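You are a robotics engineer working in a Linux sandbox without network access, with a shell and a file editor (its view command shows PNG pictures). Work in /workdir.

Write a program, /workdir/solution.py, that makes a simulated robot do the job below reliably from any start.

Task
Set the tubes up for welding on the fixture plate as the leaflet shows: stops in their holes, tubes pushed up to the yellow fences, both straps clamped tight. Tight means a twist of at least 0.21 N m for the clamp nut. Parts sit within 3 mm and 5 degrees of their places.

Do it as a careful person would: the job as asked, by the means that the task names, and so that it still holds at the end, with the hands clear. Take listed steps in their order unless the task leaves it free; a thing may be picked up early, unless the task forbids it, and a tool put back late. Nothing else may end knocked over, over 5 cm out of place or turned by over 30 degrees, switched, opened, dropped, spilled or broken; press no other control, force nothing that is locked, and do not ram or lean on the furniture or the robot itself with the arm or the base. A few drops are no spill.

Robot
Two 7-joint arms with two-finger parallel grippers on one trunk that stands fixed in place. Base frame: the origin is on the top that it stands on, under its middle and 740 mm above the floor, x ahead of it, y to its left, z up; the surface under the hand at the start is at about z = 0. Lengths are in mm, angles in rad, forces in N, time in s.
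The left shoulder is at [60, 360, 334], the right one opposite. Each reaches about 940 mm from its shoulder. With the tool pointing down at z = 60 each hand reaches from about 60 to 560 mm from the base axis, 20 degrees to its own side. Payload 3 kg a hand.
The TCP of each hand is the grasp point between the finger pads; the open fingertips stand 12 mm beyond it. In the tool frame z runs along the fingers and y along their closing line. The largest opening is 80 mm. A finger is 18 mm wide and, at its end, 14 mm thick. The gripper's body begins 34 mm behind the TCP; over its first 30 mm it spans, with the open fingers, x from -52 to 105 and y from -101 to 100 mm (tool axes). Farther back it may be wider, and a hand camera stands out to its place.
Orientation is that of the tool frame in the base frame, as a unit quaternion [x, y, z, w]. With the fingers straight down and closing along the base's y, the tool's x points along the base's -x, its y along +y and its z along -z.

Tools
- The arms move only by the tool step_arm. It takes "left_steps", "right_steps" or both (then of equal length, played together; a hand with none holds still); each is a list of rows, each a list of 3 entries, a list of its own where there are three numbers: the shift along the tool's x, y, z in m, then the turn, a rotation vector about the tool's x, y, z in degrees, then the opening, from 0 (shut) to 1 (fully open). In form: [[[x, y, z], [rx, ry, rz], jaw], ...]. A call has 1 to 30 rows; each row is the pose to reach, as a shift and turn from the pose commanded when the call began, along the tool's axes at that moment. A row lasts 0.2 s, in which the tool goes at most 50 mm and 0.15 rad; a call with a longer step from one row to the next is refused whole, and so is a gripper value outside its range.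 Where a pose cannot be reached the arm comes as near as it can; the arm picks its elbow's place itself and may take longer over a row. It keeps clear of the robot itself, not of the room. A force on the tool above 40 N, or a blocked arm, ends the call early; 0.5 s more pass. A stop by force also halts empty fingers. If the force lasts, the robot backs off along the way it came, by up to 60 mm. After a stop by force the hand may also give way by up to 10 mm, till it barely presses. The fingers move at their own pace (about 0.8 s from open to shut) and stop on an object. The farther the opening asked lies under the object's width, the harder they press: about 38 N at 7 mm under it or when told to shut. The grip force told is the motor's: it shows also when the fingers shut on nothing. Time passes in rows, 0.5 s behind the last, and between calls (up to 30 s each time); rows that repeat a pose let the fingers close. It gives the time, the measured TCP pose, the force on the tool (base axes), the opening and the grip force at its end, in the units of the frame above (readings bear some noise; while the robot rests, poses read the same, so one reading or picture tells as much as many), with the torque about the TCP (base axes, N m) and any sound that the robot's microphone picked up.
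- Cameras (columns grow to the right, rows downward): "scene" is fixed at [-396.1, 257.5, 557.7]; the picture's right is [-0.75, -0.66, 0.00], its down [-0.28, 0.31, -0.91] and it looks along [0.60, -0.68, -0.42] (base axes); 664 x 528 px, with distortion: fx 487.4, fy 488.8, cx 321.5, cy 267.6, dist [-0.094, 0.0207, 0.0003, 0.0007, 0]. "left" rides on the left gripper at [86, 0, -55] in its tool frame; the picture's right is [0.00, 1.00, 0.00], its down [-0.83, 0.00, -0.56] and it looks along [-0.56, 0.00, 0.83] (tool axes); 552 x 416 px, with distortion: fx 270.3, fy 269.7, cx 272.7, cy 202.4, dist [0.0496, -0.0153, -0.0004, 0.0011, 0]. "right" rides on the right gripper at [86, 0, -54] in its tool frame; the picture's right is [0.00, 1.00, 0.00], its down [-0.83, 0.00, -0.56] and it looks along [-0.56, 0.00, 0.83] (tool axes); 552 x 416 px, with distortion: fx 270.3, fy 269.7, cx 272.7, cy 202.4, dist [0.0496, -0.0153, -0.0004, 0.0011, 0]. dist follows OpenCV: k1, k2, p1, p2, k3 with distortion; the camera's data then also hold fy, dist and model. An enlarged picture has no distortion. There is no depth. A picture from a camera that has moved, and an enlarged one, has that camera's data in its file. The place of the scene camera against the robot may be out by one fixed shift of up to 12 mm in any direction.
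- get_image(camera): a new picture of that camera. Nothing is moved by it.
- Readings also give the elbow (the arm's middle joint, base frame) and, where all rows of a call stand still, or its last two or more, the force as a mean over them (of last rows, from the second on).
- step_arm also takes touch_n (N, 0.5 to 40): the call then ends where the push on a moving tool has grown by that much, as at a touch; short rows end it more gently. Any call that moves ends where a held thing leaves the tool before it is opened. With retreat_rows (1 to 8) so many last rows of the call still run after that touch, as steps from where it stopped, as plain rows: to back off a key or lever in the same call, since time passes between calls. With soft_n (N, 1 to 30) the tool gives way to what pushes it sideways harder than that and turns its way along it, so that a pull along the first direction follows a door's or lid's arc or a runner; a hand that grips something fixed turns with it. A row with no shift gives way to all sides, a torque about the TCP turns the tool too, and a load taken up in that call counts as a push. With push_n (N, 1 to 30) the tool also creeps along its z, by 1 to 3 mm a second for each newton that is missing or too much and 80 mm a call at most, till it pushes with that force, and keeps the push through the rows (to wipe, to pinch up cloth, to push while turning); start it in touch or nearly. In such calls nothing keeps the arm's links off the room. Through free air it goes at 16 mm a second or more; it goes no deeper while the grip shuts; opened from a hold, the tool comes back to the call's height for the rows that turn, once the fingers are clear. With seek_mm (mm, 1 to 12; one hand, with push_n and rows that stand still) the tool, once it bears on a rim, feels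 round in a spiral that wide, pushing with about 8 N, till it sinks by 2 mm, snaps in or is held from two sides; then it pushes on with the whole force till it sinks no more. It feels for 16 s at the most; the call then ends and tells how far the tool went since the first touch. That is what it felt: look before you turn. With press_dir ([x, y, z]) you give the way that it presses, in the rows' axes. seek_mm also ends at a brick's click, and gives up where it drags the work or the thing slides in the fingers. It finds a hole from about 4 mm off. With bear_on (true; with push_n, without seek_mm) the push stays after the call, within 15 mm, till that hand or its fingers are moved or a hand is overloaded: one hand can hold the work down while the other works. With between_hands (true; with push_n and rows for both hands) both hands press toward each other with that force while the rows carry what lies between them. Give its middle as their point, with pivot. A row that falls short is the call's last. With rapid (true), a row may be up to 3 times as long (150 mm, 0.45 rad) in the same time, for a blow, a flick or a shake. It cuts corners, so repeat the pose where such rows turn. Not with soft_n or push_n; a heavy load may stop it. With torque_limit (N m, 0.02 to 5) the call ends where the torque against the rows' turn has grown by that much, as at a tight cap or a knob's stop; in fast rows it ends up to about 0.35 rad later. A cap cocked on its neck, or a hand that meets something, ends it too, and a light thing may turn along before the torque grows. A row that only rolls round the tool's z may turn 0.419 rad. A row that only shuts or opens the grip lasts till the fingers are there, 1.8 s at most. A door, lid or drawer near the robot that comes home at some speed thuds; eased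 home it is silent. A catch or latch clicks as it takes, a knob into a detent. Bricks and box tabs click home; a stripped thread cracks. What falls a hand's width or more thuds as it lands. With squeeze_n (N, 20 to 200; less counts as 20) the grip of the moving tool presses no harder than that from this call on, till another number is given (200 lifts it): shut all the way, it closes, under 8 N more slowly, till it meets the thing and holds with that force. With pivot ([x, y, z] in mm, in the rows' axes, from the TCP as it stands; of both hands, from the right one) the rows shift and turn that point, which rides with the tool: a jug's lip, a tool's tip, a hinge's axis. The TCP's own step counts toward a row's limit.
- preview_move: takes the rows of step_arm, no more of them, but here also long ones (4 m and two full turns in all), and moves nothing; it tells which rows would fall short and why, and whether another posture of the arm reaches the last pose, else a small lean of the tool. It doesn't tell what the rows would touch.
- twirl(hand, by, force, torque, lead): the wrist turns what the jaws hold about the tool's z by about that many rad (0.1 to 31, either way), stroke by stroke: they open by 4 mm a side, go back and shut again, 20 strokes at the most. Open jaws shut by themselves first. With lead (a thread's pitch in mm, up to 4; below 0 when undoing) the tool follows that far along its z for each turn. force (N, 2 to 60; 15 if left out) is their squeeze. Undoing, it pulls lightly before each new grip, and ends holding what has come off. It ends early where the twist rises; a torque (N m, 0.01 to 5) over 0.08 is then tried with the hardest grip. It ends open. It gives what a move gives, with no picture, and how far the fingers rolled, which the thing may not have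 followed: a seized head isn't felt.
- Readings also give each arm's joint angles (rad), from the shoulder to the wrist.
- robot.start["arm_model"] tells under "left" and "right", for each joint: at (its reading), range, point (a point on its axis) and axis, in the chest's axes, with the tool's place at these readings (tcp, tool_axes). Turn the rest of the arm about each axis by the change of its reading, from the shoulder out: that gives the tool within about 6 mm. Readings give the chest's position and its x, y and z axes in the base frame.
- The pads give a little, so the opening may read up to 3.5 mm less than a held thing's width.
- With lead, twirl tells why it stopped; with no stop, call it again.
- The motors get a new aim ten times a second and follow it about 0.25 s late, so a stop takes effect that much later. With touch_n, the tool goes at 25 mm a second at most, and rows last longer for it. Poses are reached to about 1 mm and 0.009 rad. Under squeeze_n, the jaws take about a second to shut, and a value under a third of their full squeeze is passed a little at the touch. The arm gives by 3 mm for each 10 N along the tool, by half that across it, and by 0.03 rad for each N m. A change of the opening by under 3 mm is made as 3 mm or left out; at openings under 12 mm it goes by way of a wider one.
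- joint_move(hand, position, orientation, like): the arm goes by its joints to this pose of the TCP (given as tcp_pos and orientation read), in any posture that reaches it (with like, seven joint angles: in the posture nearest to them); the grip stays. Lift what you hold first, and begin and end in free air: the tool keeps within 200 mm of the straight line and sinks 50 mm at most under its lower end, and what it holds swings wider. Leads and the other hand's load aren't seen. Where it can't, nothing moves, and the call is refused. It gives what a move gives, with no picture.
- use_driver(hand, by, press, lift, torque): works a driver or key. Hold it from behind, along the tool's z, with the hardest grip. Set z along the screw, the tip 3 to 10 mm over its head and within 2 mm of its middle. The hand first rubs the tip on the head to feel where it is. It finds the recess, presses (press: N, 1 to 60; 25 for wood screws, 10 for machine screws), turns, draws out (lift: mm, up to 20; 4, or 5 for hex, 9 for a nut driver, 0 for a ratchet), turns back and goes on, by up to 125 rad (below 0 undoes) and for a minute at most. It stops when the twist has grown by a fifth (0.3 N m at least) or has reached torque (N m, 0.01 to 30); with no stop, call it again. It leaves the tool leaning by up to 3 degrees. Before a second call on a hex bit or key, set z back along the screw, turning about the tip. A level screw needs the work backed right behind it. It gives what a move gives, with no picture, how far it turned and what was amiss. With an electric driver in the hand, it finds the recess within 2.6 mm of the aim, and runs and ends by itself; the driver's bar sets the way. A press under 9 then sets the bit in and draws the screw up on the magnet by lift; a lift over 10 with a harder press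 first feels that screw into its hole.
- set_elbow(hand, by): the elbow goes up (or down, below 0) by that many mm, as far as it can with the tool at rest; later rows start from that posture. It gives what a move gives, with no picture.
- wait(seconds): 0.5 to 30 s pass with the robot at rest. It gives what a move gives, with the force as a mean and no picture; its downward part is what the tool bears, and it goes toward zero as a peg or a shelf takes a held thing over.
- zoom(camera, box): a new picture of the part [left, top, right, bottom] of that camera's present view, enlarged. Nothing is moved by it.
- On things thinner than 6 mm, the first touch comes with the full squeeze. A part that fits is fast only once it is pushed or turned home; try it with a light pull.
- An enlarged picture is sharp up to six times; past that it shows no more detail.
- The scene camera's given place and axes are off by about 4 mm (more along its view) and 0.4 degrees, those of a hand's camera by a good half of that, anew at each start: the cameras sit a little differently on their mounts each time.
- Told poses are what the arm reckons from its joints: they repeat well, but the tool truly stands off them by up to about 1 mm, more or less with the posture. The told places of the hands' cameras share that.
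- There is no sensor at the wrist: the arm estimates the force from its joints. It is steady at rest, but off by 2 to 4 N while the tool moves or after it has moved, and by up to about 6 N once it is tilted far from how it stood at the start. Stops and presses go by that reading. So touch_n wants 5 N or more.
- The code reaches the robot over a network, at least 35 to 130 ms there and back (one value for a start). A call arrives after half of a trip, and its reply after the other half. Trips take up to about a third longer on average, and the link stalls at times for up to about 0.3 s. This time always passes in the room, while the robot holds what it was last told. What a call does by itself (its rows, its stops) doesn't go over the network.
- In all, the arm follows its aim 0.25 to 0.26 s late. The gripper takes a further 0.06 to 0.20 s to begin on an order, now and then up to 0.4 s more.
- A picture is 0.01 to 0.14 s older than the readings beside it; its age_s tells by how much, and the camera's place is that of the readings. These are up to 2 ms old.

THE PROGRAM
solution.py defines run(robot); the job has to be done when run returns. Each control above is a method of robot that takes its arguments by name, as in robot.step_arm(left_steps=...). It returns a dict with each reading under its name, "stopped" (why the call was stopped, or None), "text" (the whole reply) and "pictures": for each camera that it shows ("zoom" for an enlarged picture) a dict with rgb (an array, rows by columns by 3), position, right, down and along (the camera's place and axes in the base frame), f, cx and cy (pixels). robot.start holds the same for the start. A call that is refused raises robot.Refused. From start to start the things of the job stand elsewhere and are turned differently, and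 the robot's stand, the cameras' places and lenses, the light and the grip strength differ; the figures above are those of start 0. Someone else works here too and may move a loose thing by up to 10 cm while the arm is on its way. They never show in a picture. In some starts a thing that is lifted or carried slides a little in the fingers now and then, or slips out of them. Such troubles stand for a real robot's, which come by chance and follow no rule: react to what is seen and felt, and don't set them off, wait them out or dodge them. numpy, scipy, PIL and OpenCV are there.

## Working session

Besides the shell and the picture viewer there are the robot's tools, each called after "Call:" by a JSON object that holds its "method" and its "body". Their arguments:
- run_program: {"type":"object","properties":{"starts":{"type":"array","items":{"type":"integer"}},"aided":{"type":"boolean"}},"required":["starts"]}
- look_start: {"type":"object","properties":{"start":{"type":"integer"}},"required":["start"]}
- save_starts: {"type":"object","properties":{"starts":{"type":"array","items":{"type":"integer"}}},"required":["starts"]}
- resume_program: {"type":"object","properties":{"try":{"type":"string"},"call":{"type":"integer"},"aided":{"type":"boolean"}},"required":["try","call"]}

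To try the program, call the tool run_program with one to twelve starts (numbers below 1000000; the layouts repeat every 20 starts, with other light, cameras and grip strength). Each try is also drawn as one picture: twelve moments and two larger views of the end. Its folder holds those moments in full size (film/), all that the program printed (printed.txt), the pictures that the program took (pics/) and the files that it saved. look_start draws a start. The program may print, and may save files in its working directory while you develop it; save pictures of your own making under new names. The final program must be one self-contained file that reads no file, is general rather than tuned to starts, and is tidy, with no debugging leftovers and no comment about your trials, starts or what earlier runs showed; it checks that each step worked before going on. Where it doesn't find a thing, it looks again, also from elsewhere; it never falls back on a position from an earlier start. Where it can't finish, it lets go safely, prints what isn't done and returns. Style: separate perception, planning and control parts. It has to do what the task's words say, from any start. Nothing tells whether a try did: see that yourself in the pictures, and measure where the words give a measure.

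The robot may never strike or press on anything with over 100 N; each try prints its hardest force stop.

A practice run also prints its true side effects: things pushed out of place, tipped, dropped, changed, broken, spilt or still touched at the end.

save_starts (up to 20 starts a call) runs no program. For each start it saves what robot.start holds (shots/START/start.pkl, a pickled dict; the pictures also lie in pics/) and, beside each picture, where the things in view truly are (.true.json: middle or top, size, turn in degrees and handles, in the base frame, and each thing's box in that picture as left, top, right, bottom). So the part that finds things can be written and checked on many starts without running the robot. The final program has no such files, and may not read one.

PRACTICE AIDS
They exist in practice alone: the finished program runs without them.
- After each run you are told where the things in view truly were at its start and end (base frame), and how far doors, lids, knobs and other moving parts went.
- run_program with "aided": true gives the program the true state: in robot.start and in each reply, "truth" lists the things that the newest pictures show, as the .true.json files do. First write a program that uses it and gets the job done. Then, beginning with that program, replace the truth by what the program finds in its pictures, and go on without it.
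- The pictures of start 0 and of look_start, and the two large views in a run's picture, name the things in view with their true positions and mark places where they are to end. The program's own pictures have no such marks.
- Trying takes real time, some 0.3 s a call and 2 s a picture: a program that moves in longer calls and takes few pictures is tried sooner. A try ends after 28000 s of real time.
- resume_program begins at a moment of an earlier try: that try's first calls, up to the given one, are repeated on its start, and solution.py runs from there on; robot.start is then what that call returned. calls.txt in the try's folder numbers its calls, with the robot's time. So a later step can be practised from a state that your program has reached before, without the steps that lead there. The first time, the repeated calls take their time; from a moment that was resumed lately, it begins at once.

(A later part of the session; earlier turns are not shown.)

```bash
cd /workdir && cat src/60_control.py src/62_hand.py src/70_lookout.py src/80_job.py; cat exp/debug.py; cat build.sh
```

```text
# ======================================================================================
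# Control
# ======================================================================================

ROW_TURN = 0.13
MAX_ROWS = 30
TOUCH = 8.0


class Arm:
    """One arm: keeps its latest readings and turns wanted poses into calls."""

    def __init__(self, robot, side):
        self.robot, self.side = robot, side
        self.read(robot.start)
        self.commanded = self.pose
        self.jaw = min(self.opening / FULL_OPENING, 1.0)

    def read(self, reply):
        name = self.side + "_"
        self.reply = reply
        self.pose = Pose(reply[name + "tcp_pos"],
                         Rotation.from_quat(reply[name + "orientation"]).as_matrix())
        self.joints = np.array(reply[name + "joint angles"], float)
        self.opening = float(reply[name + "gripper_width"])
        self.force = np.array(reply.get(name + "mean force", reply[name + "contact_force"]), float)
        self.torque = np.array(reply[name + "torque"], float)

    def rows(self, targets, step):
        """Rows that lead from the commanded pose through the targets in straight lines."""
        rows, last = [], self.commanded
        for target in targets:
            twist = last.twist_to(target)
            count = int(max(np.linalg.norm(twist[:3]) / step,
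                            np.linalg.norm(twist[3:]) / ROW_TURN)) + 1
            rows += [last.nudged(twist * (k + 1) / count) for k in range(count)]
            last = target
        return rows

    def encode(self, poses):
        twists = [self.commanded.twist_to(pose) for pose in poses]
        return {self.side + "_steps": [[(t[:3] / 1000).tolist(), np.degrees(t[3:]).tolist(),
                                        self.jaw] for t in twists]}

    def play(self, poses, **options):
        """Runs the rows; False if they were stopped or fell short."""
        for first in range(0, len(poses), MAX_ROWS):
            part = poses[first:first + MAX_ROWS]
            self.read(self.robot.step_arm(**self.encode(part), **options))
            if self.reply["stopped"] or "out of reach" in self.reply["text"]:
                self.commanded = self.pose
                return False
            self.commanded = self.pose if "push_n" in options else part[-1]
        return True

    def move(self, *targets, step=20.0, rest=0, **options):
        """Moves in straight lines, by at most step mm a row, and rests for some rows."""
        rows = self.rows(targets, step)
        return self.play(rows + rows[-1:] * rest, **options)

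    def reaches(self, *targets):
        """Asks the controller whether it could move through the targets."""
        rows = self.rows(targets, 12.0)
        rows = [rows[int(k)] for k in np.linspace(0, len(rows) - 1, min(len(rows), MAX_ROWS))]
        return "fall short" not in self.robot.preview_move(**self.encode(rows))["text"]

    def set_opening(self, opening, **options):
        self.jaw = float(np.clip(opening / FULL_OPENING, 0, 1))
        self.play([self.commanded] * 2, **options)

    def swing_to(self, joints, halvings=4):
        """Goes to a posture by its joints, in shorter legs if a long one is refused.

        False if it is refused even so, or stopped.
        """
        tool = Postures(joints).tool()
        try:
            self.read(self.robot.joint_move(
                hand=self.side, position=tool.p.tolist(),
                orientation=Rotation.from_matrix(tool.R).as_quat().tolist(), like=joints.tolist()))
        except self.robot.Refused:
            return halvings > 0 and all(self.swing_to(posture, halvings - 1)
                                        for posture in ((self.joints + joints) / 2, joints))
        self.commanded = self.pose if self.reply["stopped"] else tool
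        return not self.reply["stopped"]


class Hand(Arm):
    """The working arm, which moves among things, grips them and carries a camera."""

    def __init__(self, robot):
        super().__init__(robot, "right")
        self.mount = np.zeros(6)     # how the camera truly sits, against how it is told to
        self.wood = None
        self.held = None             # a part, with its pose in the tool's frame
        self.way_out = []            # poses that lead back into free air

    def view_of(self, picture):
        if self.wood is None:
            self.wood = wood_chroma(picture)
        return View(picture, self.pose, self.opening, self.wood, self.mount)

    def look(self):
        return self.view_of(self.robot.get_image(camera=self.side)["pictures"][self.side])

    @property
    def load(self):
        return self.held.balls if self.held else NO_LOAD

    def check_hold(self):
        if self.held and self.opening < self.held.kind.width - 6:
            kind, self.held = self.held.kind, None
            raise Trouble(f"the {kind.name} is not in the fingers")

    def travel(self, station, solids):
        """Goes through free air to the first pose of a station."""
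        self.withdraw()
        if not self.held and abs(self.opening - station.opening) > 1.0:
            self.set_opening(station.opening)
        costs = station.costs + 0.5 * joint_distance(station.postures, self.joints)
        for _ in range(3):
            goal = station.postures[costs.argmin()]
            path = PathFinder(solids, self.opening, self.load).find(self.joints, goal)
            arrived = path and all(self.swing_to(joints) for joints in path)
            self.check_hold()
            if arrived:
                return
            if self.reply["stopped"]:
                raise Trouble(f"the arm was stopped on its way: {self.reply['stopped']}")
            costs = costs + 3.0 * (joint_distance(station.postures, goal) < 0.5)
        raise Misfit("there is no free path for the arm")

    def descend(self, way, pause=4.0):
        """Follows a way down, and tells by how much it ended above the last pose.

        Shortly before the end it pauses, and corrects for how far it is off there.
        """
        self.way_out = way[-2::-1]
        before = way[-1].shifted(pause * UP)
        if self.move(*way[:-1], before, step=5, rest=1, touch_n=TOUCH):
            wanted = way[-1] @ self.pose.inverse() @ self.commanded
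            aside = wanted.shifted(pause * UP)
            self.move(aside, wanted, step=2.5, rest=1, touch_n=TOUCH)
        self.check_hold()
        return self.pose.p[2] - way[-1].p[2]

    def withdraw(self):
        way, self.way_out = self.way_out, []
        if way:
            sideways = (self.commanded.p - way[0].p) * (1, 1, 0)
            first = Pose(way[0].p + sideways, self.commanded.R)
            if not self.move(first, *way[1:], step=12):
                self.check_hold()
                self.move(first, *way[1:], step=6)
            self.check_hold()

    def grasp(self, kind, pose):
        self.set_opening(0.0)
        self.held = Part(kind, pose)
        self.check_hold()

    def release(self, opening):
        """Lets go, and tells where the part was."""
        pose, self.held = self.pose @ self.held.pose, None
        self.set_opening(opening)
        return pose

    def bear_down(self, force, *targets, **options):
        """Presses straight down with a force, standing still or moving through the targets."""
        rows = self.rows(targets, 4.0) if targets else [self.commanded] * 3
        for first in range(0, len(rows), MAX_ROWS):
            down = (self.commanded.R.T @ -UP).tolist()
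            level = (self.commanded.p[2] - rows[first].p[2]) * UP
            if not self.play([row.shifted(level) for row in rows[first:first + MAX_ROWS]],
                             push_n=force, press_dir=down, **options):
                return False
        return True

    def twirl(self, angle, **options):
        self.read(self.robot.twirl(hand=self.side, by=angle, **options))
        self.commanded, self.jaw = self.pose, min(self.opening / FULL_OPENING, 1.0)
        return self.reply["text"]


def rest_left_arm(robot):
    arm = Arm(robot, "left")
    raised = arm.pose.shifted((LEFT_HAND_REST[2] - arm.pose.p[2]) * UP)
    if not arm.move(raised, Pose(LEFT_HAND_REST, arm.pose.R), step=45):
        raise Trouble("the left arm did not get out of the way")


# ======================================================================================
# The job: looking round
# ======================================================================================

ANYTHING_ON_THE_BENCH = block((-2000, 2000), (-2000, 2000), (0, TALLEST))
ANY_LOW_THING = block((-2000, 2000), (-2000, 2000), (0, 70))
CALIBRATION_VIEWS = ((0, 30, 200), (-90, 30, 250), (180, 20, 230), (90, 0, 190), (0, 0, 190),
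                     (-90, 0, 190))      # yaw and pitch in degrees, distance


class Lookout:
    """Takes the hand camera round and keeps the scene up to date."""

    def __init__(self, hand, planner):
        self.hand, self.planner, self.scene = hand, planner, planner.scene

    def view(self, point, distance, yaws, pitches, solids):
        """A list of one view of the point, or of none if the camera cannot get there."""
        station = self.planner.viewing(np.array(point, float), distance, yaws, pitches, solids)
        if station is None:
            return []
        try:
            self.hand.travel(station, solids)
        except Misfit:
            return []
        return [self.hand.look()]

    def high_view(self, x, y, yaw, height=450):
        scene = self.scene
        solids = (scene.solids() + [ANY_LOW_THING] if scene.parts
                  else wall_solids(scene.bench) + [ANYTHING_ON_THE_BENCH])
        return self.view((x, y, 0), height, (yaw, yaw + 45, yaw - 45), (34, 22, 10), solids)

    def find_fixture(self):
        """Until the walls are seen, only the room that the arm takes up counts as free."""
        arm = Postures(self.hand.joints)
        x, y, _, radius = np.hstack([arm.link_balls(), arm.on_tool(COARSE_HAND_BALLS)])[0].T
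        self.scene.bench = np.array([(0, max(*(x + radius), 650)), (min(*(y - radius), -600), 0)])
        views = []
        for x, y in ((280, -400), (280, -250), (330, -470), (280, -50)):
            views += self.high_view(x, y, 0, 480)
            self.scene.plate = find_plate(views[-1:])
            if self.scene.plate:
                return views[-1:]
        raise Trouble("the fixture plate is not to be seen")

    def sweep(self, views, exploring=False, shift=(0, 0)):
        """Adds views from above that cover the job's share of the bench."""
        x, y, _ = self.scene.plate((-85, -110, 0))
        for stand in range(len(views), 6):
            if exploring:
                self.scene.bench = find_bench(views)
            (_, back), (right, _) = self.scene.bench
            stands = [(x, y, 0), (x, right + 190, 0), (x + 240, y, 180),
                      (back - 190, right + 170, 180), (back - 190, y + 400, 180),
                      (x - 40, y + 400, 0)]
            views += self.high_view(*(stands[stand] + np.r_[shift, 0]))
        return views

    def first_survey(self):
        """Finds the fixed things, calibrates the camera on the plate, then finds the parts."""
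        scene = self.scene
        views = self.sweep(self.find_fixture(), exploring=True)
        self.find_furniture(views)
        close = [view for yaw, pitch, distance in CALIBRATION_VIEWS for view in self.view(
            scene.plate((-30, -125, 0)), distance, yaw + np.array([0, 30, -30]),
            (pitch, pitch + 15), scene.furniture + [ANY_LOW_THING])]
        self.hand.mount, scene.plate = calibrate(views + close, scene.plate)
        self.find_furniture(views)
        self.take_stock(views)

    def find_furniture(self, views):
        scene = self.scene
        scene.bench = find_bench(views)
        scene.furniture = fixture_solids(scene.plate) + wall_solids(scene.bench)
        scene.furniture += filter(None, [find_block(views, scene.plate)])
        scene.furniture += find_leaflets(views, scene.bench, scene.furniture + ROBOT_BASES)

    def take_stock(self, views):
        scene = self.scene
        scene.parts = [part for part in scene.parts if part.seat is not None]
        scene.parts += find_parts(views, scene)
        scene.clutter = []
        scene.clutter = find_clutter(views, scene.bench, scene.solids()[1:] + ROBOT_BASES)
        scene.bare = find_bare_bench(views, scene)

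    def survey(self, attempt=0):
        """Finds the loose parts anew; each further attempt looks from other places."""
        self.take_stock(self.sweep([], shift=[(0, 0), (-50, 40), (20, 70)][attempt % 3]))

    def remeasure(self, part):
        """Corrects the poses of a part under the hand and of its neighbours."""
        views = [self.hand.look()]
        for other in sorted(self.scene.loose(), key=lambda p: p is part):
            if other is not part and clearance(part.balls[None], other.solids)[0] < 50:
                fit = fit_part(other, views, self.scene.solids(other), ON_A_LEVEL, 4.0)
                if fit.match > 0.8 and fit.seen > 0.6:
                    other.pose = fit.part.pose
        fit = settle(part, views, self.scene.solids(part))
        if fit.match < 0.6 or fit.seen < 0.15:
            raise Trouble(f"{part} is no longer there")
        part.pose = fit.part.pose

    def measure_held(self):
        """Corrects the held part's pose in the hand, and returns the view."""
        hand = self.hand
        part = Part(hand.held.kind, hand.pose @ hand.held.pose)
        views = [hand.look()]
        fit = fit_held(part, views)
        if fit.match < 0.55:
            raise Trouble(f"the {part.kind.name} sits askew in the fingers")
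        hand.held.pose = hand.pose.inverse() @ fit.part.pose
        return views[0]

    def inspect(self, part, reach=6.0):
        """Measures a part on the fixture from above."""
        solids, along = self.scene.solids(), np.degrees(part.pose.yaw)
        views = self.view(part.pose.p, 130 + part.kind.size[0] / 2.5,
                          along + np.array([90, -90, 60, -60, 120, -120, 0, 180]), (26, 14, 34), solids)
        if not views:
            raise Trouble(f"{part} cannot be looked at")
        fit = fit_part(part, views, self.scene.solids(part), ON_A_LEVEL, reach)
        if fit.match < 0.6:
            raise Trouble(f"{part} is not to be seen where it was put")
        part.pose = fit.part.pose.shifted(-plate_shift(views[0], self.scene))


# ======================================================================================
# The job: the leaflet's steps
# ======================================================================================

ATTEMPTS = 6
SEATED = 2.0             # how far above its place a part may come to a stand
THREAD_LEAD = 1.25
CLAMP_TWIST = 0.35       # N m


def drop_points(seat):
    """Where a part may be let go for a seat, as shifts along the plate's axes with costs."""
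    if seat is FAR_TUBE_SEAT:
        return [((-21, -9, 0), 0.0)]
    if seat is NEAR_TUBE_SEAT:
        return [((x, -y, 0), y / 50) for x in (20, 28) for y in (9, 50, 80, 110)]
    if seat is SHORT_TUBE_SEATS[0]:
        return [((-1, -0.8, z), z / 2) for z in (5.5, 9.5)]
    if seat in SHORT_TUBE_SEATS:
        return [((-1, 0, 0), 0.0)]
    if seat in NUT_SEATS:
        return [((0, 0, STUD_HEIGHT + NUT.half[2] - seat.p[2]), 0.0)]
    return [((0, 0, 0), 0.0)]


class Job:
    def __init__(self, robot):
        self.robot = robot
        self.hand = Hand(robot)
        self.scene = Scene()
        self.planner = Planner(self.scene)
        self.lookout = Lookout(self.hand, self.planner)
        self.tight = []

    # ---- moving one part ----

    def check_way(self, way, station, part=None):
        """Makes sure that a way which has been shifted is still free and in reach."""
        room = hand_clearance(between(way, 7), station.opening, self.scene.solids(part)).min()
        if room < 0.3:
            raise Misfit("there is less room for the hand than it seemed")
        if not self.hand.reaches(*way):
            self.planner.failed.append(way[-1])
            raise Misfit("the arm cannot follow the way")

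    def hover_over(self, part, station):
        """Goes to a station and looks again; returns its way, fitted to the part."""
        self.hand.travel(station, self.scene.solids())
        planned = part.pose
        self.lookout.remeasure(part)
        motion = part.pose @ planned.inverse()
        if part.kind.is_round and part.is_upright and planned.R[2, 2] > 0.9:
            motion = Pose(part.pose.p - planned.p)
        if np.trace(motion.R) < 2.9:
            raise Misfit(f"{part} lies otherwise than it seemed")
        way = station.moved(motion)
        self.check_way(way, station, part)
        return way

    def pick(self, transfer):
        part = transfer.part
        way = self.hover_over(part, transfer.pick)
        if self.hand.descend(way) > SEATED:
            self.planner.failed.append(way[-1])
            raise Trouble(f"the fingers met something beside {part}")
        off = self.hand.pose.twist_to(way[-1]) * (1, 0, 1, 0, 1, 0)
        self.hand.grasp(part.kind, Pose().nudged(off) @ transfer.grip.tool.inverse())
        self.scene.parts.remove(part)
        self.hand.withdraw()

    def carry(self, targets, station=None):
        """Brings the held part over one of the targets; returns the way down and the station."""
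        hand, scene = self.hand, self.scene
        for _ in range(3):
            station = station or self.planner.placing(hand.held, hand.held.pose.inverse(), targets)
            if station is None:
                break
            try:
                hand.travel(station, scene.solids())
                target = station.label.shifted(plate_shift(self.lookout.measure_held(), scene))
                way = station.moved(target @ hand.held.pose.inverse() @ station.tool.inverse())
                self.check_way(way, station)
                return way, station
            except Misfit:
                station = None
        raise Trouble(f"the {hand.held.kind.name} cannot be set down in this grip")

    def lower(self, way, pause):
        """Sets the held part down, feeling for its place if it meets a rim."""
        hand, gap = self.hand, self.hand.descend(way, pause)
        if gap > SEATED:
            hand.bear_down(12, seek_mm=4)
            hand.check_hold()
        if hand.pose.p[2] - way[-1].p[2] > SEATED:
            raise Trouble(f"the {hand.held.kind.name} does not go down into its place")

    def let_go(self, station, rest):
        """Opens the fingers; the part drops to the level of the given pose."""
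        kind, pose = self.hand.held.kind, self.hand.release(station.opening)
        level = Rotation.align_vectors([rest.R[:, 2]], [pose.R[:, 2]])[0].as_matrix()
        self.scene.parts.append(Part(kind, Pose((*pose.p[:2], rest.p[2]), level @ pose.R)))
        self.hand.withdraw()
        return self.scene.parts[-1]

    def set_aside(self, station=None):
        way, station = self.carry(self.planner.resting_places(self.hand.held), station)
        self.hand.descend(way)
        self.let_go(station, station.label)

    def drag(self, stroke):
        hand, part = self.hand, stroke.part
        way = self.hover_over(part, stroke.station)
        hand.descend(way[:3])
        hand.bear_down(12)
        hand.bear_down(12, way[3])
        hand.way_out = way[4:]
        hand.withdraw()
        part.pose = part.pose.shifted(way[3].p - way[2].p)
        self.lookout.remeasure(part)

    def shove(self, stroke):
        hand, way = self.hand, stroke.station.way
        hand.travel(stroke.station, self.scene.solids())
        self.check_way(way, stroke.station, stroke.part)
        if hand.descend(way[:3]) > SEATED:
            raise Trouble(f"the fingers met something beside {stroke.part}")
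        heading = unit(way[3].p - way[2].p)
        hand.way_out = way[4:]
        hand.move(way[3].shifted(1.2 * heading), step=4, rest=1, touch_n=14)
        hand.move(hand.commanded.shifted(-3 * heading), step=3)
        hand.withdraw()
        stroke.part.pose = stroke.target

    def fetch(self, kind, targets):
        """Picks a part up in a grip that suits the targets, after making room if need be."""
        for _ in range(8):
            parts = self.scene.loose(kind)
            if not parts:
                raise Trouble(f"no loose {kind.name} is to be seen")
            transfer = self.planner.transfer(parts, targets)
            if transfer:
                self.pick(transfer)
                return transfer.place
            errand = next(filter(None, map(self.planner.freeing, parts)), None)
            if errand is None:
                break
            if isinstance(errand, Stroke):
                self.drag(errand)
            else:
                self.pick(errand)
                self.set_aside(errand.place)
        raise Trouble(f"no {kind.name} can be gripped")

    # ---- the steps ----

    def put_in(self, kind, seat):
        """Brings a part to its seat, or next to it if it is to be pushed or screwed home."""
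        if self.scene.seated(seat):
            return
        plate = self.scene.plate
        targets = [(plate @ seat.shifted(shift), cost) for shift, cost in drop_points(seat)]
        way, station = self.carry(targets, self.fetch(kind, targets))
        if kind is NUT:
            self.hand.descend(way[:-1] + [way[-1].shifted(-4 * UP)], 8)
            return self.screw_down(seat)
        self.lower(way, {STOP: 15, SHORT_TUBE: 28, STRAP: 26}.get(kind, 5))
        self.let_go(station, plate @ seat).seat = seat

    def push_home(self, seat, slack=0.0):
        """Pushes a tube up to the left fence and across to its place, till it is seen there."""
        part, place = self.scene.seated(seat), self.scene.plate @ seat.shifted((-slack, 0, 0))
        for _ in range(5):
            self.lookout.inspect(part)
            along, across, _ = part.pose.R.T @ (place.p - part.pose.p)
            askew = abs(np.sin(part.pose.yaw - place.yaw)) * part.kind.half[0]
            if part.kind is LONG_TUBE and abs(along) > 1.0:
                stroke = self.planner.shoving(part, 0, along, (0, 3, -3))
            elif abs(across) + askew > 0.9:
                reach = part.kind.half[0]
                spots = reach * np.array([0, .18, -.18, .36, -.36, .55, -.55])
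                stroke = self.planner.shoving(part, 1, across, spots)
            else:
                return
            if stroke is None:
                raise Trouble(f"there is no room to push {part}")
            self.shove(stroke)
        raise Trouble(f"{part} does not go home")

    def screw_down(self, seat):
        hand = self.hand
        hand.held = None
        for by in (6.3, 25, 25, 12):
            text = hand.twirl(by, lead=THREAD_LEAD, torque=CLAMP_TWIST)
            print("twirl", text[text.index("right_tcp_pos"):].replace("\n", " "))
        self.scene.parts.append(Part(NUT, self.scene.plate @ seat, seat))
        hand.withdraw()

    def attempt(self, step, *arguments):
        """Does a step; after trouble it frees the hand, looks round and tries again."""
        for attempt in range(ATTEMPTS):
            try:
                return step(*arguments)
            except Misfit as misfit:
                print(f"Planning anew: {misfit}.")
            except Trouble as trouble:
                print(f"Looking again: {trouble}.")
                self.hand.withdraw()
                if self.hand.held:
                    self.set_aside()
                self.lookout.survey(attempt)
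        raise Trouble("too many attempts")

    def run(self):
        rest_left_arm(self.robot)
        self.lookout.first_survey()
        for seat in STOP_SEATS:
            self.attempt(self.put_in, STOP, seat)
        for seat, slack in ((FAR_TUBE_SEAT, 0.0), (NEAR_TUBE_SEAT, 2.0)):
            self.attempt(self.put_in, LONG_TUBE, seat)
            self.attempt(self.push_home, seat, slack)
        for seat in SHORT_TUBE_SEATS:
            self.attempt(self.put_in, SHORT_TUBE, seat)
        self.attempt(self.push_home, SHORT_TUBE_SEATS[0], 1.0)
        self.attempt(self.push_home, NEAR_TUBE_SEAT)
        for seat in STRAP_SEATS:
            self.attempt(self.put_in, STRAP, seat)
        for seat in NUT_SEATS:
            self.attempt(self.put_in, NUT, seat)


def run(robot):
    try:
        Job(robot).run()
    except Trouble as trouble:
        print(f"The job is not finished: {trouble}.")


# ---- development only: logging to log.txt and saving of views ----
import pickle, time, builtins
np.set_printoptions(precision=2,suppress=True,linewidth=200)
_log=open('log.txt','w'); _J=[None]; _n=[0]
def log(*a):
    j=_J[0]; builtins.print('%4.0f'%(j.hand.reply.get('clock',0) if j else 0),*a,file=_log,flush=True)
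def print(*a): log('PRINT',*a); builtins.print(*[str(x)[:160] for x in a[:1]])
def _wrap(cls,name,before=None,after=None):
    f=getattr(cls,name) if cls else globals()[name]
    def g(*a,**k):
        if before: before(*a,**k)
        t=time.time(); r=f(*a,**k)
        if after: after(r,time.time()-t,*a,**k)
        return r
    setattr(cls,name,g) if cls else globals().__setitem__(name,g)
def _why(a): return re.sub(r'stopped |\(right hand\)|; the commanded pose.*|the force on the tool ','',a.reply['stopped'] or '')[:170]+' '.join(re.findall(r'[^\n]*out of reach[^\n]*',a.reply['text']))[:150]
def _pitch(t): return round(float(np.degrees(np.arccos(-t.R[2,2].clip(-1,1))*np.sign(t.R[2,0]))))
def _tool(t): return '(%.0f,%.0f,%.1f y%d p%d)'%(*t.p,np.degrees(np.arctan2(-t.R[0,1],t.R[1,1])),_pitch(t))
def _keep(v,dt,h,p):
    _n[0]+=1; v.n=_n[0]; d=dict(p); d.update(tool_p=h.pose.p,tool_R=h.pose.R,q=h.joints,opening=h.opening,mount=h.mount,wood=h.wood)
    j=_J[0]; d['parts']=[(x.kind.name,x.pose.p,x.pose.R,x.seat is not None) for x in j.scene.parts]; d['plate']=j.scene.plate and (j.scene.plate.p,j.scene.plate.R)
    d['held']=h.held and (h.held.kind.name,h.held.pose.p,h.held.pose.R)
    pickle.dump(d,open('v%03d.pkl'%_n[0],'wb'))
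_wrap(Job,'run',lambda j:_J.__setitem__(0,j)); _wrap(Hand,'view_of',after=_keep)
_wrap(Lookout,'take_stock',after=lambda r,dt,l,v:log('stock v%d'%_n[0],'%.0fs'%dt,[len(l.scene.loose(k)) for k in KINDS],'plate',l.scene.plate.p,'clutter',[c.pose.p.round().tolist() for c in l.scene.clutter if c.pose.p[1]<l.scene.plate.p[1]+330]))
_SEATS=STOP_SEATS+[FAR_TUBE_SEAT,NEAR_TUBE_SEAT]+SHORT_TUBE_SEATS+STRAP_SEATS+NUT_SEATS
def _dump(j):
    sc=j.scene; P=lambda p:(p.p,p.R); S=lambda l:[(P(s.pose),s.half,s.rounding) for s in l]
    return dict(plate=P(sc.plate),furniture=S(sc.furniture),clutter=S(sc.clutter),bench=sc.bench,bare=sc.bare,mount=j.hand.mount,wood=j.hand.wood,clock=j.hand.reply.get('clock'),
        parts=[(KINDS.index(p.kind),P(p.pose),p.seat and [s is p.seat for s in _SEATS].index(True)) for p in sc.parts])
def _load(j,d):
    sc=j.scene; S=lambda l:[Solid(Pose(*p),h,r) for p,h,r in l]
    sc.plate=Pose(*d['plate']); sc.furniture=S(d['furniture']); sc.clutter=S(d['clutter']); sc.bench=d['bench']; sc.bare=d['bare']; j.hand.mount=d['mount']; j.hand.wood=d['wood']
    sc.parts=[Part(KINDS[k],Pose(*p),None if s is None else _SEATS[s]) for k,p,s in d['parts']]
_ck=[0]
def _checkpoint(j,k,s):
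    _ck[0]+=1; log('== put_in',k.name,s.p,'ck%d'%_ck[0]); pickle.dump(_dump(j),open('ck%d.pkl'%_ck[0],'wb'))
_wrap(Job,'put_in',_checkpoint)
if 'CHECKPOINT' in globals():
    import base64
    Lookout.first_survey=lambda l:_load(_J[0],pickle.loads(base64.b64decode(CHECKPOINT)))
    rest_left_arm=lambda robot:None
_wrap(Job,'pick',lambda j,t:log('pick',t.part,'cost %.1f %.1f %.1f'%(t.grip.cost,t.pick.cost,t.place.cost),_tool(t.pick.tool),'->',_tool(t.place.tool),'open',t.pick.opening,t.place.opening),lambda r,dt,j,t:log('  picked w',j.hand.opening,'F',j.hand.force))
_wrap(None,'settle',after=lambda r,dt,p,v,s,*a:len(v)<3 and log('  settle v%d'%v[0].n,p.kind.name,'m %.2f s %.2f'%(r.match,r.seen),'d',r.part.pose.p-p.pose.p,'at',r.part.pose.p,'sd',r.spread[:2]))
_wrap(None,'fit_held',after=lambda r,dt,p,v:log('  held v%d'%v[0].n,'m %.2f s %.2f'%(r.match,r.seen),'d',(r.part.pose.p-p.pose.p)@v[0].tool.R,'deg',np.degrees(Rotation.from_matrix(r.part.pose.R@p.pose.R.T).as_rotvec()@v[0].tool.R),'sd',r.spread[[0,2]]))
_wrap(None,'plate_shift',after=lambda r,dt,v,s:log('  shift',r[:2]))
_wrap(Hand,'descend',after=lambda r,dt,h,w,*a:log('  descend gap %.1f'%r,'off',(h.pose.p-w[-1].p)[:2],'cmd',h.commanded.p-w[-1].p,'deg %.2f'%np.degrees(np.linalg.norm(h.pose.twist_to(w[-1])[3:])),'F',h.force,_why(h)))
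_wrap(Hand,'bear_down',after=lambda r,dt,h,*a,**k:log('  bear',r,k,h.pose.p,'F',h.force,_why(h)))
_wrap(Lookout,'inspect',after=lambda r,dt,l,p,*a:log('  inspect v%d'%_n[0],p.kind.name,l.scene.plate.inverse()(p.pose.p)-(p.seat.p if p.seat else 0),'deg %.2f'%np.degrees(wrap(p.pose.yaw-l.scene.plate.yaw,np.pi/2))))
_wrap(Job,'shove',lambda j,s:log('shove',s.part,s.target.p-s.part.pose.p,_tool(s.station.way[2]),'cost %.1f'%s.station.cost))
_wrap(Job,'drag',lambda j,s:log('drag',s.part,s.target.p-s.part.pose.p,_tool(s.station.way[2]),'cost %.1f'%s.station.cost))
_wrap(Arm,'play',after=lambda r,dt,a,p,**k:((not r and 'push_n' not in k and k.get('touch_n')!=TOUCH) or k.get('touch_n',0)>10) and log('  play',r,a.pose.p,'want',p[-1].p,'F',a.force,_why(a)))
_wrap(Arm,'swing_to',after=lambda r,dt,a,q,*x:(not r or np.abs(a.joints-q).max()>0.2) and log('  swing',r,q,a.joints,a.reply['stopped']))
_wrap(Planner,'freeing',after=lambda r,dt,pl,p,*a:log('freeing',p,type(r).__name__,r and r.part,'%.0fs'%dt))
#!/bin/bash
# usage: build.sh [extra files appended]
cd /workdir; cat src/*.py "$@" > solution.py; cat src/*.py > core.py; python3 -m py_compile solution.py
```

```bash
cd /workdir && ls runs | tail -20 && ls runs/025_start7 | head -20 && cat tools/lg.sh tools/dv.py tools/resume.py exp/truth.py tools/ed.py && ls v pics | head -60
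```

```text
017_start24
017_start26
017_start28
017_start30
017_start33
017_start35
017_start36
017_start38
017_start39
018_start9
019_start9
020_start9
021_start9
022_start9
023_start9
024_start9
025_start0
025_start5
025_start7
025_start9
calls.txt
ck1.pkl
ck10.pkl
ck11.pkl
ck12.pkl
ck13.pkl
ck14.pkl
ck15.pkl
ck16.pkl
ck17.pkl
ck18.pkl
ck19.pkl
ck2.pkl
ck3.pkl
ck4.pkl
ck5.pkl
ck6.pkl
ck7.pkl
ck8.pkl
ck9.pkl
#!/bin/bash
# lg.sh RUN FROM TO : log lines between two times
awk -v a=${2:-0} -v b=${3:-99999} '$1>=a && $1<=b' /workdir/runs/$1*/log.txt | grep -v "  shift\|swing True" | cut -c1-${4:-170}
import sys; sys.path.insert(0,'/workdir/tools')
from tp import *
KN={k.name:k for k in KINDS}
def getv(run,n):
    d=pickle.load(open(glob.glob(f'/workdir/runs/{run}*')[0]+'/v%03d.pkl'%n,'rb'))
    v=View(d,Pose(d['tool_p'],d['tool_R']),d['opening'],d['wood'],d['mount']); v.d=d
    v.parts=[Part(KN[k],Pose(p,R),s or None) for k,p,R,s in d['parts']]
    v.plate=d['plate'] and Pose(*d['plate'])
    v.held=d['held'] and Part(KN[d['held'][0]],v.tool@Pose(*d['held'][1:]))
    return v
def big(v,parts,k=2):
    im=cv2.resize(v.rgb[:,:,::-1].clip(0,255).astype(np.uint8),None,fx=k,fy=k,interpolation=cv2.INTER_CUBIC)
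    m=cv2.resize(v.open,None,fx=k,fy=k); im[(m>0.2)&(m<0.8)]=(255,0,255)
    for p,c in parts:
        for u in (v.project(part_edges(p,v.eye).points)+0.5)*k-0.5: cv2.circle(im,(int(u[0]+.5),int(u[1]+.5)),1,c,-1)
    return im
if __name__=='__main__':
    ims=[]
    for n in sys.argv[2:]:
        v=getv(sys.argv[1],int(n)); ims.append(cv2.resize(big(v,[(p,(0,255,0)) for p in v.parts]+([(v.held,(0,255,255))] if v.held else []),k=1 if len(sys.argv)>4 else 2),(552,416) if len(sys.argv)>4 else (828,624),interpolation=cv2.INTER_AREA))
    w=3 if len(ims)>4 else 2
    ims+=[ims[0]*0]*(-len(ims)%w)
    cv2.imwrite('/workdir/v/t.png',np.vstack([np.hstack(ims[i:i+w]) for i in range(0,len(ims),w)]))
# usage: resume.py RUN_startS CK [extras] -> builds solution.py that resumes at a checkpoint; prints the call number
import sys,glob,pickle,base64,subprocess
d=glob.glob('/workdir/runs/%s*'%sys.argv[1])[0]; raw=open(d+'/ck%s.pkl'%sys.argv[2],'rb').read(); clock=pickle.loads(raw)['clock']
open('/tmp/ck.py','w').write('\nCHECKPOINT=%r\n'%base64.b64encode(raw))
subprocess.run(['./build.sh','/tmp/ck.py','exp/debug.py']+sys.argv[3:],cwd='/workdir')
L=[l.split() for l in open(d+'/calls.txt') if l[0].isdigit()]
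print(d.split('/')[-1],'call',[l for l in L if float(l[1])<=clock+0.051 and l[3] not in('get_image','zoom','preview_move')][-1])
KIND_OF={'round stop':STOP,'long tube':LONG_TUBE,'short tube':SHORT_TUBE,'clamp strap':STRAP,'clamp nut':NUT}
def true_part(t):
    k=KIND_OF[t['name']]; c=np.array(t['centre'],float); a=np.radians(t['yaw'])
    if k is STOP:
        if t['tilt']>45:
            R=lying_axes(a+(-np.pi/2 if abs(t['yaw'])<45 else np.pi/2)); return Part(k,Pose(c+5.75*R[:,2],R))
        return Part(k,Pose(c*[1,1,0]+[0,0,23]))
    if k is STRAP: a+=np.pi/2
    if c[2]<15: c[2]=k.half[2]
    return Part(k,Pose(c,rot_z(a)))
def true_scene(things):
    sb=[t for t in things if t['name']=='stop block'][0]['centre']
    plate=Pose((sb[0]+105,sb[1]+400,20)); wall=sb[1]-135; back=sb[0]+490
    sc=Scene(plate)
    sc.furniture=fixture_solids(plate)+[block_solid(Pose((sb[0],sb[1],0))),block((-500,1500),(wall-500,wall),(0,2000)),block((back,1500),(-2000,2000),(0,2000))]
    for t in things:
        c=np.array(t['centre'],float)*[1,1,0]
        if 'leaflet' in t['name']: sc.furniture+=leaflet_solids(Pose(c,rot_z(np.radians(t['yaw']+90)))@Pose((-96.5,0,0)))
        elif t['name'] in KIND_OF: sc.parts.append(true_part(t))
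        elif t['name']!='stop block':
            s=np.array(t['size'])/2; sc.clutter.append(block((-s[0],s[0]),(-s[1],s[1]),(0,t['foot_top_z'][1]),Pose(c,rot_z(np.radians(t['yaw'])))))
    sc.bench=((-50,back),(wall,600))
    return sc
def sub(f,a,b,cnt=1):
    f='/workdir/src/'+f if '/' not in f else f
    s=open(f).read(); assert a in s,(f,a); open(f,'w').write(s.replace(a,b,cnt))
def cut(f,a,b,new=''):
    f='/workdir/src/'+f if '/' not in f else f
    s=open(f).read(); i=s.index(a); j=s.index(b,i) if b else len(s); open(f,'w').write(s[:i]+new+s[j:])
pics:

v:
l.png
sheet_left0.jpg
sheet_left1.jpg
sheet_right0.jpg
sheet_right1.jpg
sheet_scene0.jpg
sheet_scene1.jpg
t.png
t1.png
```

View /workdir/start0/pics/000_scene.png

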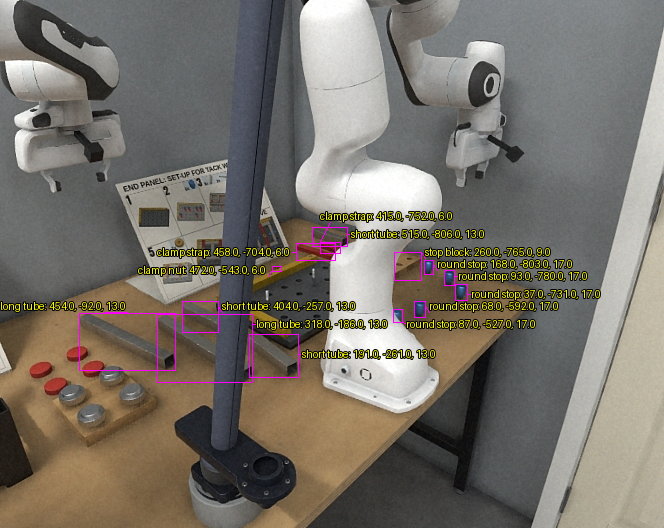

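```bash
cd /workdir && ls runs/025_start7 | grep -v "^v\|^ck" ; ls runs/025_start7/film; tools/lg.sh 025_start7 1050 99999 420; tail -30 runs/025_start7/calls.txt | cut -c1-200
```

```text
calls.txt
film
film.png
log.txt
pics
printed.txt
solution.py
00_0s.png
01_39s.png
02_85s.png
03_124s.png
04_176s.png
05_251s.png
06_368s.png
07_508s.png
08_713s.png
09_840s.png
10_1056s.png
11_1195s.png
1056 PRINT twirl right_tcp_pos: [314.7, -365.0, 72.1] right_orientation: [0.733, 0.681, 0.008, 0.0] right_contact_force: [0.2, 1.5, 0.5] right_mean force: [0.32, 1.74, 0.49] right_torque: [-0.15, -0.02, -0.19] right_gripper_width: 44.5 right_finger_force: 0.0 right_joint angles: [-0.981, 0.393, 1.201, 2.779, 2.063, -0.405, -0.269] right_elbow: [206.1, -440.9, 614.9] chest position: [0.1, -0.1, 334.1] chest axes: [[1.
1068 PRINT twirl right_tcp_pos: [314.8, -364.5, 71.8] right_orientation: [0.752, 0.659, 0.006, -0.002] right_contact_force: [-0.4, 0.8, 0.4] right_mean force: [-0.26, 0.78, 0.47] right_torque: [-0.09, -0.14, -0.29] right_gripper_width: 44.8 right_finger_force: 0.1 right_joint angles: [-0.967, 0.394, 1.185, 2.77, 2.08, -0.408, -0.227] right_elbow: [208.1, -440.0, 614.0] chest position: [0.1, -0.1, 334.1] chest axes: [
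1070 == put_in nut [ -50. -150.   43.] ck19
1070 pick the nut at (475, -534) cost 0.0 0.3 1.1 (475,-534,14.1 y0 p0) -> (315,-515,82.1 y-29 p0) open 46.0 46.0
1076   settle v85 nut m 1.00 s 1.00 d [-0.48 -0.31  0.  ] at [ 474.78 -534.42    6.08] sd [0.28 0.25]
1080   descend gap -0.2 off [ 0.02 -0.48] cmd [ 0.08 -0.02 -0.12] deg 0.43 F [-0.5  1.3  1.4] 
1083   picked w 29.1 F [-0.7  2.4 -2.8]
1086   held v86 m 1.00 s 0.53 d [-0.05  0.09  0.16] deg [0.02 0.05 0.  ] sd [0.54 0.42]
1091   descend gap 1.1 off [0.26 0.01] cmd [0.26 0.01 1.14] deg 0.23 F [0.4 0.3 1.3] in row 6 : changed by as much as was asked
1121 PRINT twirl right_tcp_pos: [314.6, -514.4, 78.2] right_orientation: [0.267, 0.964, -0.003, -0.004] right_contact_force: [-0.3, 1.3, 0.3] right_mean force: [0.0, 1.22, 0.61] right_torque: [-0.1, -0.13, -0.08] right_gripper_width: 45.4 right_finger_force: 0.1 right_joint angles: [-1.866, -0.154, 1.543, 2.983, 0.71, 0.225, -0.482] right_elbow: [152.1, -340.0, 647.1] chest position: [0.1, -0.1, 334.1] chest axes: [[
1188 PRINT twirl right_tcp_pos: [312.7, -512.4, 83.5] right_orientation: [1.0, -0.016, -0.006, 0.0] right_contact_force: [-1.9, -0.1, 0.6] right_mean force: [-1.88, -0.12, 0.98] right_torque: [0.09, -0.3, -0.17] right_gripper_width: 45.4 right_finger_force: 0.0 right_joint angles: [-1.747, -0.218, 1.461, 2.978, 0.831, 0.291, 2.07] right_elbow: [150.9, -315.8, 643.9] chest position: [0.1, -0.1, 334.1] chest axes: [[1.
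1191 PRINT twirl right_tcp_pos: [312.9, -513.4, 84.4] right_orientation: [1.0, -0.017, -0.005, 0.0] right_contact_force: [-2.0, 1.0, 0.5] right_mean force: [-1.93, 1.05, 0.62] right_torque: [-0.08, -0.21, -0.16] right_gripper_width: 0.0 right_finger_force: 2.2 right_joint angles: [-1.738, -0.222, 1.45, 2.978, 0.834, 0.295, 2.066] right_elbow: [150.9, -314.9, 644.0] chest position: [0.1, -0.1, 334.1] chest axes: [[1.0
1193 PRINT twirl right_tcp_pos: [312.9, -513.4, 84.4] right_orientation: [1.0, -0.016, -0.005, 0.0] right_contact_force: [-1.9, 1.2, 0.6] right_mean force: [-1.93, 1.04, 0.61] right_torque: [-0.1, -0.21, -0.17] right_gripper_width: 0.0 right_finger_force: 2.3 right_joint angles: [-1.738, -0.222, 1.45, 2.978, 0.834, 0.295, 2.066] right_elbow: [150.9, -314.9, 644.0] chest position: [0.1, -0.1, 334.1] chest axes: [[1.0,
467 878.6 s joint_move
468 879.9 s joint_move
469 881.8 s joint_move
470 881.8 s get_image
471 882.0 s preview_move
472 885.2 s step_arm
473 887.0 s step_arm
474 915.4 s twirl
475 978.0 s twirl
476 1055.7 s twirl
477 1067.8 s twirl
478 1069.6 s step_arm
479 1071.3 s step_arm
480 1075.8 s joint_move
481 1075.8 s get_image
482 1075.9 s preview_move
483 1079.1 s step_arm
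484 1080.5 s step_arm
485 1081.8 s step_arm
486 1083.4 s step_arm
487 1086.2 s joint_move
488 1086.3 s get_image
489 1086.4 s preview_move
490 1089.6 s step_arm
491 1091.4 s step_arm
492 1120.6 s twirl
493 1187.6 s twirl
494 1191.2 s twirl
495 1193.2 s twirl
496 1194.8 s step_arm
```

View /workdir/runs/025_start7/film.png

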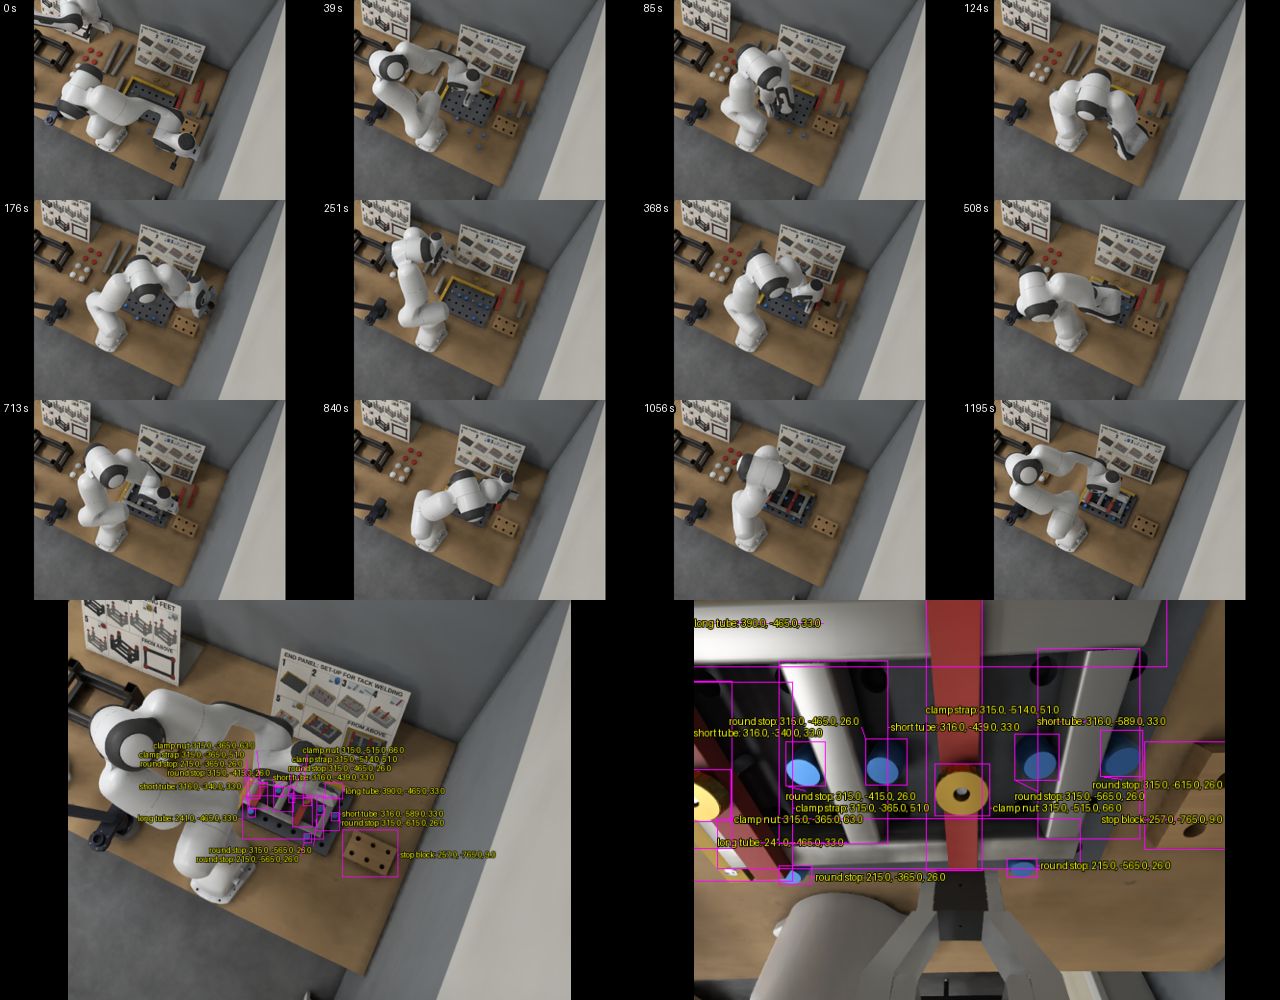

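```bash
cd /workdir && tools/lg.sh 025_start7 860 1060 2000 | cut -c1-1500 | sed 's/chest position.*axes: \[\[[^]]*\], \[[^]]*\], \[[^]]*\]\]//'
```

```text
 862 == put_in nut [-50.   0.  43.] ck18
 862 pick the nut at (479, -461) cost 0.0 0.2 0.9 (479,-461,14.1 y0 p0) -> (314,-365,82.1 y165 p0) open 46.0 46.0
 866   settle v83 nut m 1.00 s 1.00 d [ 0.13 -0.39  0.  ] at [ 479.13 -461.08    6.08] sd [0.28 0.24]
 871   descend gap 0.0 off [-0.23 -0.32] cmd [0.03 0.12 0.18] deg 0.11 F [-0.8  0.8  2.7] 
 874   picked w 28.8 F [ 0.3  2.1 -1.7]
 882   held v84 m 0.94 s 0.50 d [0.04 0.04 0.04] deg [ 0.02 -0.04  0.  ] sd [0.54 0.42]
 887   descend gap 1.1 off [ 0.18 -0.26] cmd [ 0.18 -0.26  1.06] deg 0.41 F [0.2 1.2 2.4] in row 6 : changed by as much as was asked
 915 PRINT twirl right_tcp_pos: [314.9, -364.9, 78.4] right_orientation: [0.99, -0.143, 0.002, -0.005] right_contact_force: [-0.9, 1.1, 1.3] right_mean force: [-1.23, 1.15, 1.26] right_torque: [-0.11, -0.15, -0.05] right_gripper_width: 45.1 right_finger_force: 0.0 right_joint angles: [-0.73, 0.271, 0.88, 2.683, 2.506, -0.34, 1.025] right_elbow: [203.0, -403.0, 624.0]  fingers rolled: 6.301 strokes: 3
 978 PRINT twirl right_tcp_pos: [314.5, -365.3, 75.8] right_orientation: [0.782, -0.623, 0.005, -0.009] right_contact_force: [-2.2, 1.4, -0.7] right_mean force: [-2.26, 1.41, -1.1] right_torque: [-0.19, -0.33, -0.15] right_gripper_width: 44.8 right_finger_force: 0.0 right_joint angles: [-0.387, 0.22, 0.456, 2.648, 2.824, -0.291, 1.709] right_elbow: [204.0, -380.1, 625.9]  fingers rolled: 16.755 strokes: 6
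1056 PRINT twirl right_tcp_pos: [314.7, -365.0, 72.1] right_orientation: [0.733, 0.681, 0.008, 0.0] right_contact_force: [0.2, 1.5, 0.5] right_mean force: [0.32, 1.74, 0.49] right_torque: [-0.15, -0.02, -0.19] right_gripper_width: 44.5 right_finger_force: 0.0 right_joint angles: [-0.981, 0.393, 1.201, 2.779, 2.063, -0.405, -0.269] right_elbow: [206.1, -440.9, 614.9]  fingers rolled: 14.87 strokes: 8 stopped: the twist at the wrist rose to the torque asked for
```

```bash
cd /workdir
grep -n "put_in" runs/025_start0/log.txt | cut -c1-80; tools/lg.sh 025_start0 0 99999 200 | awk '/ck9|ck10|ck11|ck12/{f=1} f' | head -70
```

```text
2:  46 == put_in stop [-150.     0.    11.5] ck1
10:  87 == put_in stop [-150.  -200.    11.5] ck2
19: 109 == put_in stop [-50.  -50.   11.5] ck3
27: 130 == put_in stop [ -50.  -100.    11.5] ck4
38: 163 == put_in stop [ -50.  -200.    11.5] ck5
47: 194 == put_in stop [ -50.  -250.    11.5] ck6
57: 224 == put_in long tube [ 25.5 -99.5  12.5] ck7
94: 385 == put_in long tube [-123.5  -99.5   12.5] ck8
114: 463 == put_in short tube [-49.   25.5  12.5] ck9
122: 493 == put_in short tube [-49.  -75.   12.5] ck10
138: 548 == put_in short tube [ -49.  -225.    12.5] ck11
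141: 571 == put_in short tube [ -49.  -225.    12.5] ck12
144: 600 == put_in short tube [ -49.  -225.    12.5] ck13
 463 == put_in short tube [-49.   25.5  12.5] ck9
 463 pick the short tube at (191, -260) cost 3.4 1.6 2.9 (214,-263,29.2 y172 p0) -> (291,-340,54.7 y0 p0) open 41.0 41.0
 470   settle v44 short tube m 1.00 s 1.00 d [ 0.19 -1.44  0.  ] at [ 190.89 -261.65   12.71] sd [0.4  0.22]
 475   descend gap 0.5 off [ 0.14 -0.21] cmd [-0.14  0.11 -0.19] deg 0.28 F [-1.9  0.2 -2.8] 
 478   picked w 24.8 F [-2.5  1.  -4. ]
 485   held v45 m 0.87 s 0.66 d [0.28 0.03 0.32] deg [ 0.01 -0.46  0.05] sd [0.53 0.54]
 490   descend gap -0.2 off [-0.11  0.17] cmd [-0.59  0.13 -0.19] deg 0.05 F [-2.   1.9 -2.1] 
 493 == put_in short tube [-49.  -75.   12.5] ck10
 493 freeing the short tube at (515, -805) Stroke the short tube at (515, -805) 1s
 493 drag the short tube at (515, -805) [ 0.3 20.  -0. ] (515,-805,37.2 y-90 p0) cost 0.7
 502   settle v46 short tube m 1.00 s 1.00 d [ 0.39 -2.04  0.  ] at [ 515.32 -807.13   12.71] sd [0.46 0.26]
 507   descend gap 1.1 off [ 0.28 -0.37] cmd [ 0.12 -0.03 -0.19] deg 0.21 F [-2.   1.2  1. ] 
 508   bear True {} [ 515.8 -807.5   38.3] F [-4.01  3.29  9.64] 
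 510   bear True {} [ 516.3 -790.1   38.2] F [-1.5 -2.6 11.8] 
 512   settle v47 short tube m 1.00 s 1.00 d [0.3  0.52 0.  ] at [ 515.86 -786.61   12.71] sd [0.4  0.25]
 512 pick the short tube at (516, -787) cost 2.7 0.7 1.9 (539,-787,22.1 y179 p15) -> (338,-440,42.1 y179 p15) open 41.0 41.0
 516   settle v48 short tube m 1.00 s 1.00 d [-0.26 -1.03  0.  ] at [ 515.59 -787.65   12.71] sd [0.4  0.22]
 521   descend gap -0.4 off [-0.62 -0.37] cmd [-0.58  0.07 -0.47] deg 0.35 F [-2.2  2.1  0.9] 
 524   picked w 25.0 F [-1.2  2.9 -3.4]
 531   held v49 m 0.93 s 0.32 d [-0.12  0.37 -0.62] deg [0.05 0.19 0.04] sd [0.46 0.94]
 536   descend gap 3.6 off [-0.51 -0.06] cmd [-0.51 -0.06  3.65] deg 0.45 F [-3.2  0.7 -2. ] in row 13 : changed by as much as was asked
 545   bear False {'seek_mm': 4} [ 334.1 -437.6   41.8] F [-2.82  1.52  5.14] in row 3 : it sank and bears again, or is held from two sides
 548 == put_in short tube [ -49.  -225.    12.5] ck11
 548 PRINT Looking again: no loose short tube is to be seen.
 571 stock v55 15s [2, 0, 0, 2, 2] plate [ 365.27 -364.75   20.21] clutter []
 571 == put_in short tube [ -49.  -225.    12.5] ck12
 571 PRINT Looking again: no loose short tube is to be seen.
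 600 stock v61 17s [2, 0, 1, 2, 2] plate [ 365.27 -364.75   20.21] clutter []
 600 == put_in short tube [ -49.  -225.    12.5] ck13
 600 pick the short tube at (404, -256) cost 1.4 0.1 2.2 (380,-257,20.2 y2 p0) -> (291,-590,40.2 y0 p0) open 41.0 41.0
 617   settle v62 short tube m 1.00 s 1.00 d [ 0.1 -1.5  0. ] at [ 404.51 -257.2    12.71] sd [0.41 0.27]
 622   descend gap 0.3 off [-0.05  0.14] cmd [0.05 0.06 0.11] deg 0.41 F [-2.5  0.9 -2.3] 
 625   picked w 25.0 F [-1.3  0.3 -2.5]
 630   held v63 m 0.95 s 0.47 d [ 0.13 -0.03 -0.02] deg [-0.   -0.21  0.01] sd [0.54 0.69]
 636   descend gap 0.6 off [0.15 0.41] cmd [-0.15  0.08 -0.33] deg 0.35 F [-1.3 -0.3 -0.2] 
 644   inspect v64 short tube [-1.07 -2.4  -0.  ] deg 1.31
 644 shove the short tube at (315, -342) [-0.05  2.39  0.  ] (338,-377,46.2 y-178 p0) cost 1.5
 659   descend gap -0.3 off [-0.22  0.12] cmd [-0.18  0.18 -0.49] deg 0.33 F [-3.5  0.5  0.6] 
 660   play True [ 338.1 -365.8   46.1] want [ 338.04 -364.03   46.21] F [-3.7 -5.4 -0.2] 
 668   inspect v65 short tube [-1.07 -0.55 -0.  ] deg 0.05
 672 PRINT Looking again: the long tube at (239, -465) is not to be seen where it was put.
 694 stock v72 15s [2, 0, 0, 2, 2] plate [ 365.27 -364.75   20.21] clutter []
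 710 PRINT Looking again: the long tube at (239, -465) is not to be seen where it was put.
 732 stock v79 17s [2, 0, 0, 2, 2] plate [ 365.27 -364.75   20.21] clutter []
 749 PRINT Looking again: the long tube at (239, -465) is not to be seen where it was put.
 772 stock v86 14s [2, 0, 0, 2, 2] plate [ 365.27 -364.75   20.21] clutter []
 790 PRINT Looking again: the long tube at (239, -465) is not to be seen where it was put.
 813 stock v93 18s [2, 0, 0, 2, 2] plate [ 365.27 -364.75   20.21] clutter []
 830 PRINT Looking again: the long tube at (239, -465) is not to be seen where it was put.
 852 stock v100 13s [2, 0, 0, 2, 2] plate [ 365.27 -364.75   20.21] clutter []
 868 PRINT Looking again: the long tube at (239, -465) is not to be seen where it was put.
 889 stock v107 12s [2, 0, 0, 2, 2] plate [ 365.27 -364.75   20.21] clutter []
 889 PRINT The job is not finished: too many attempts.
```

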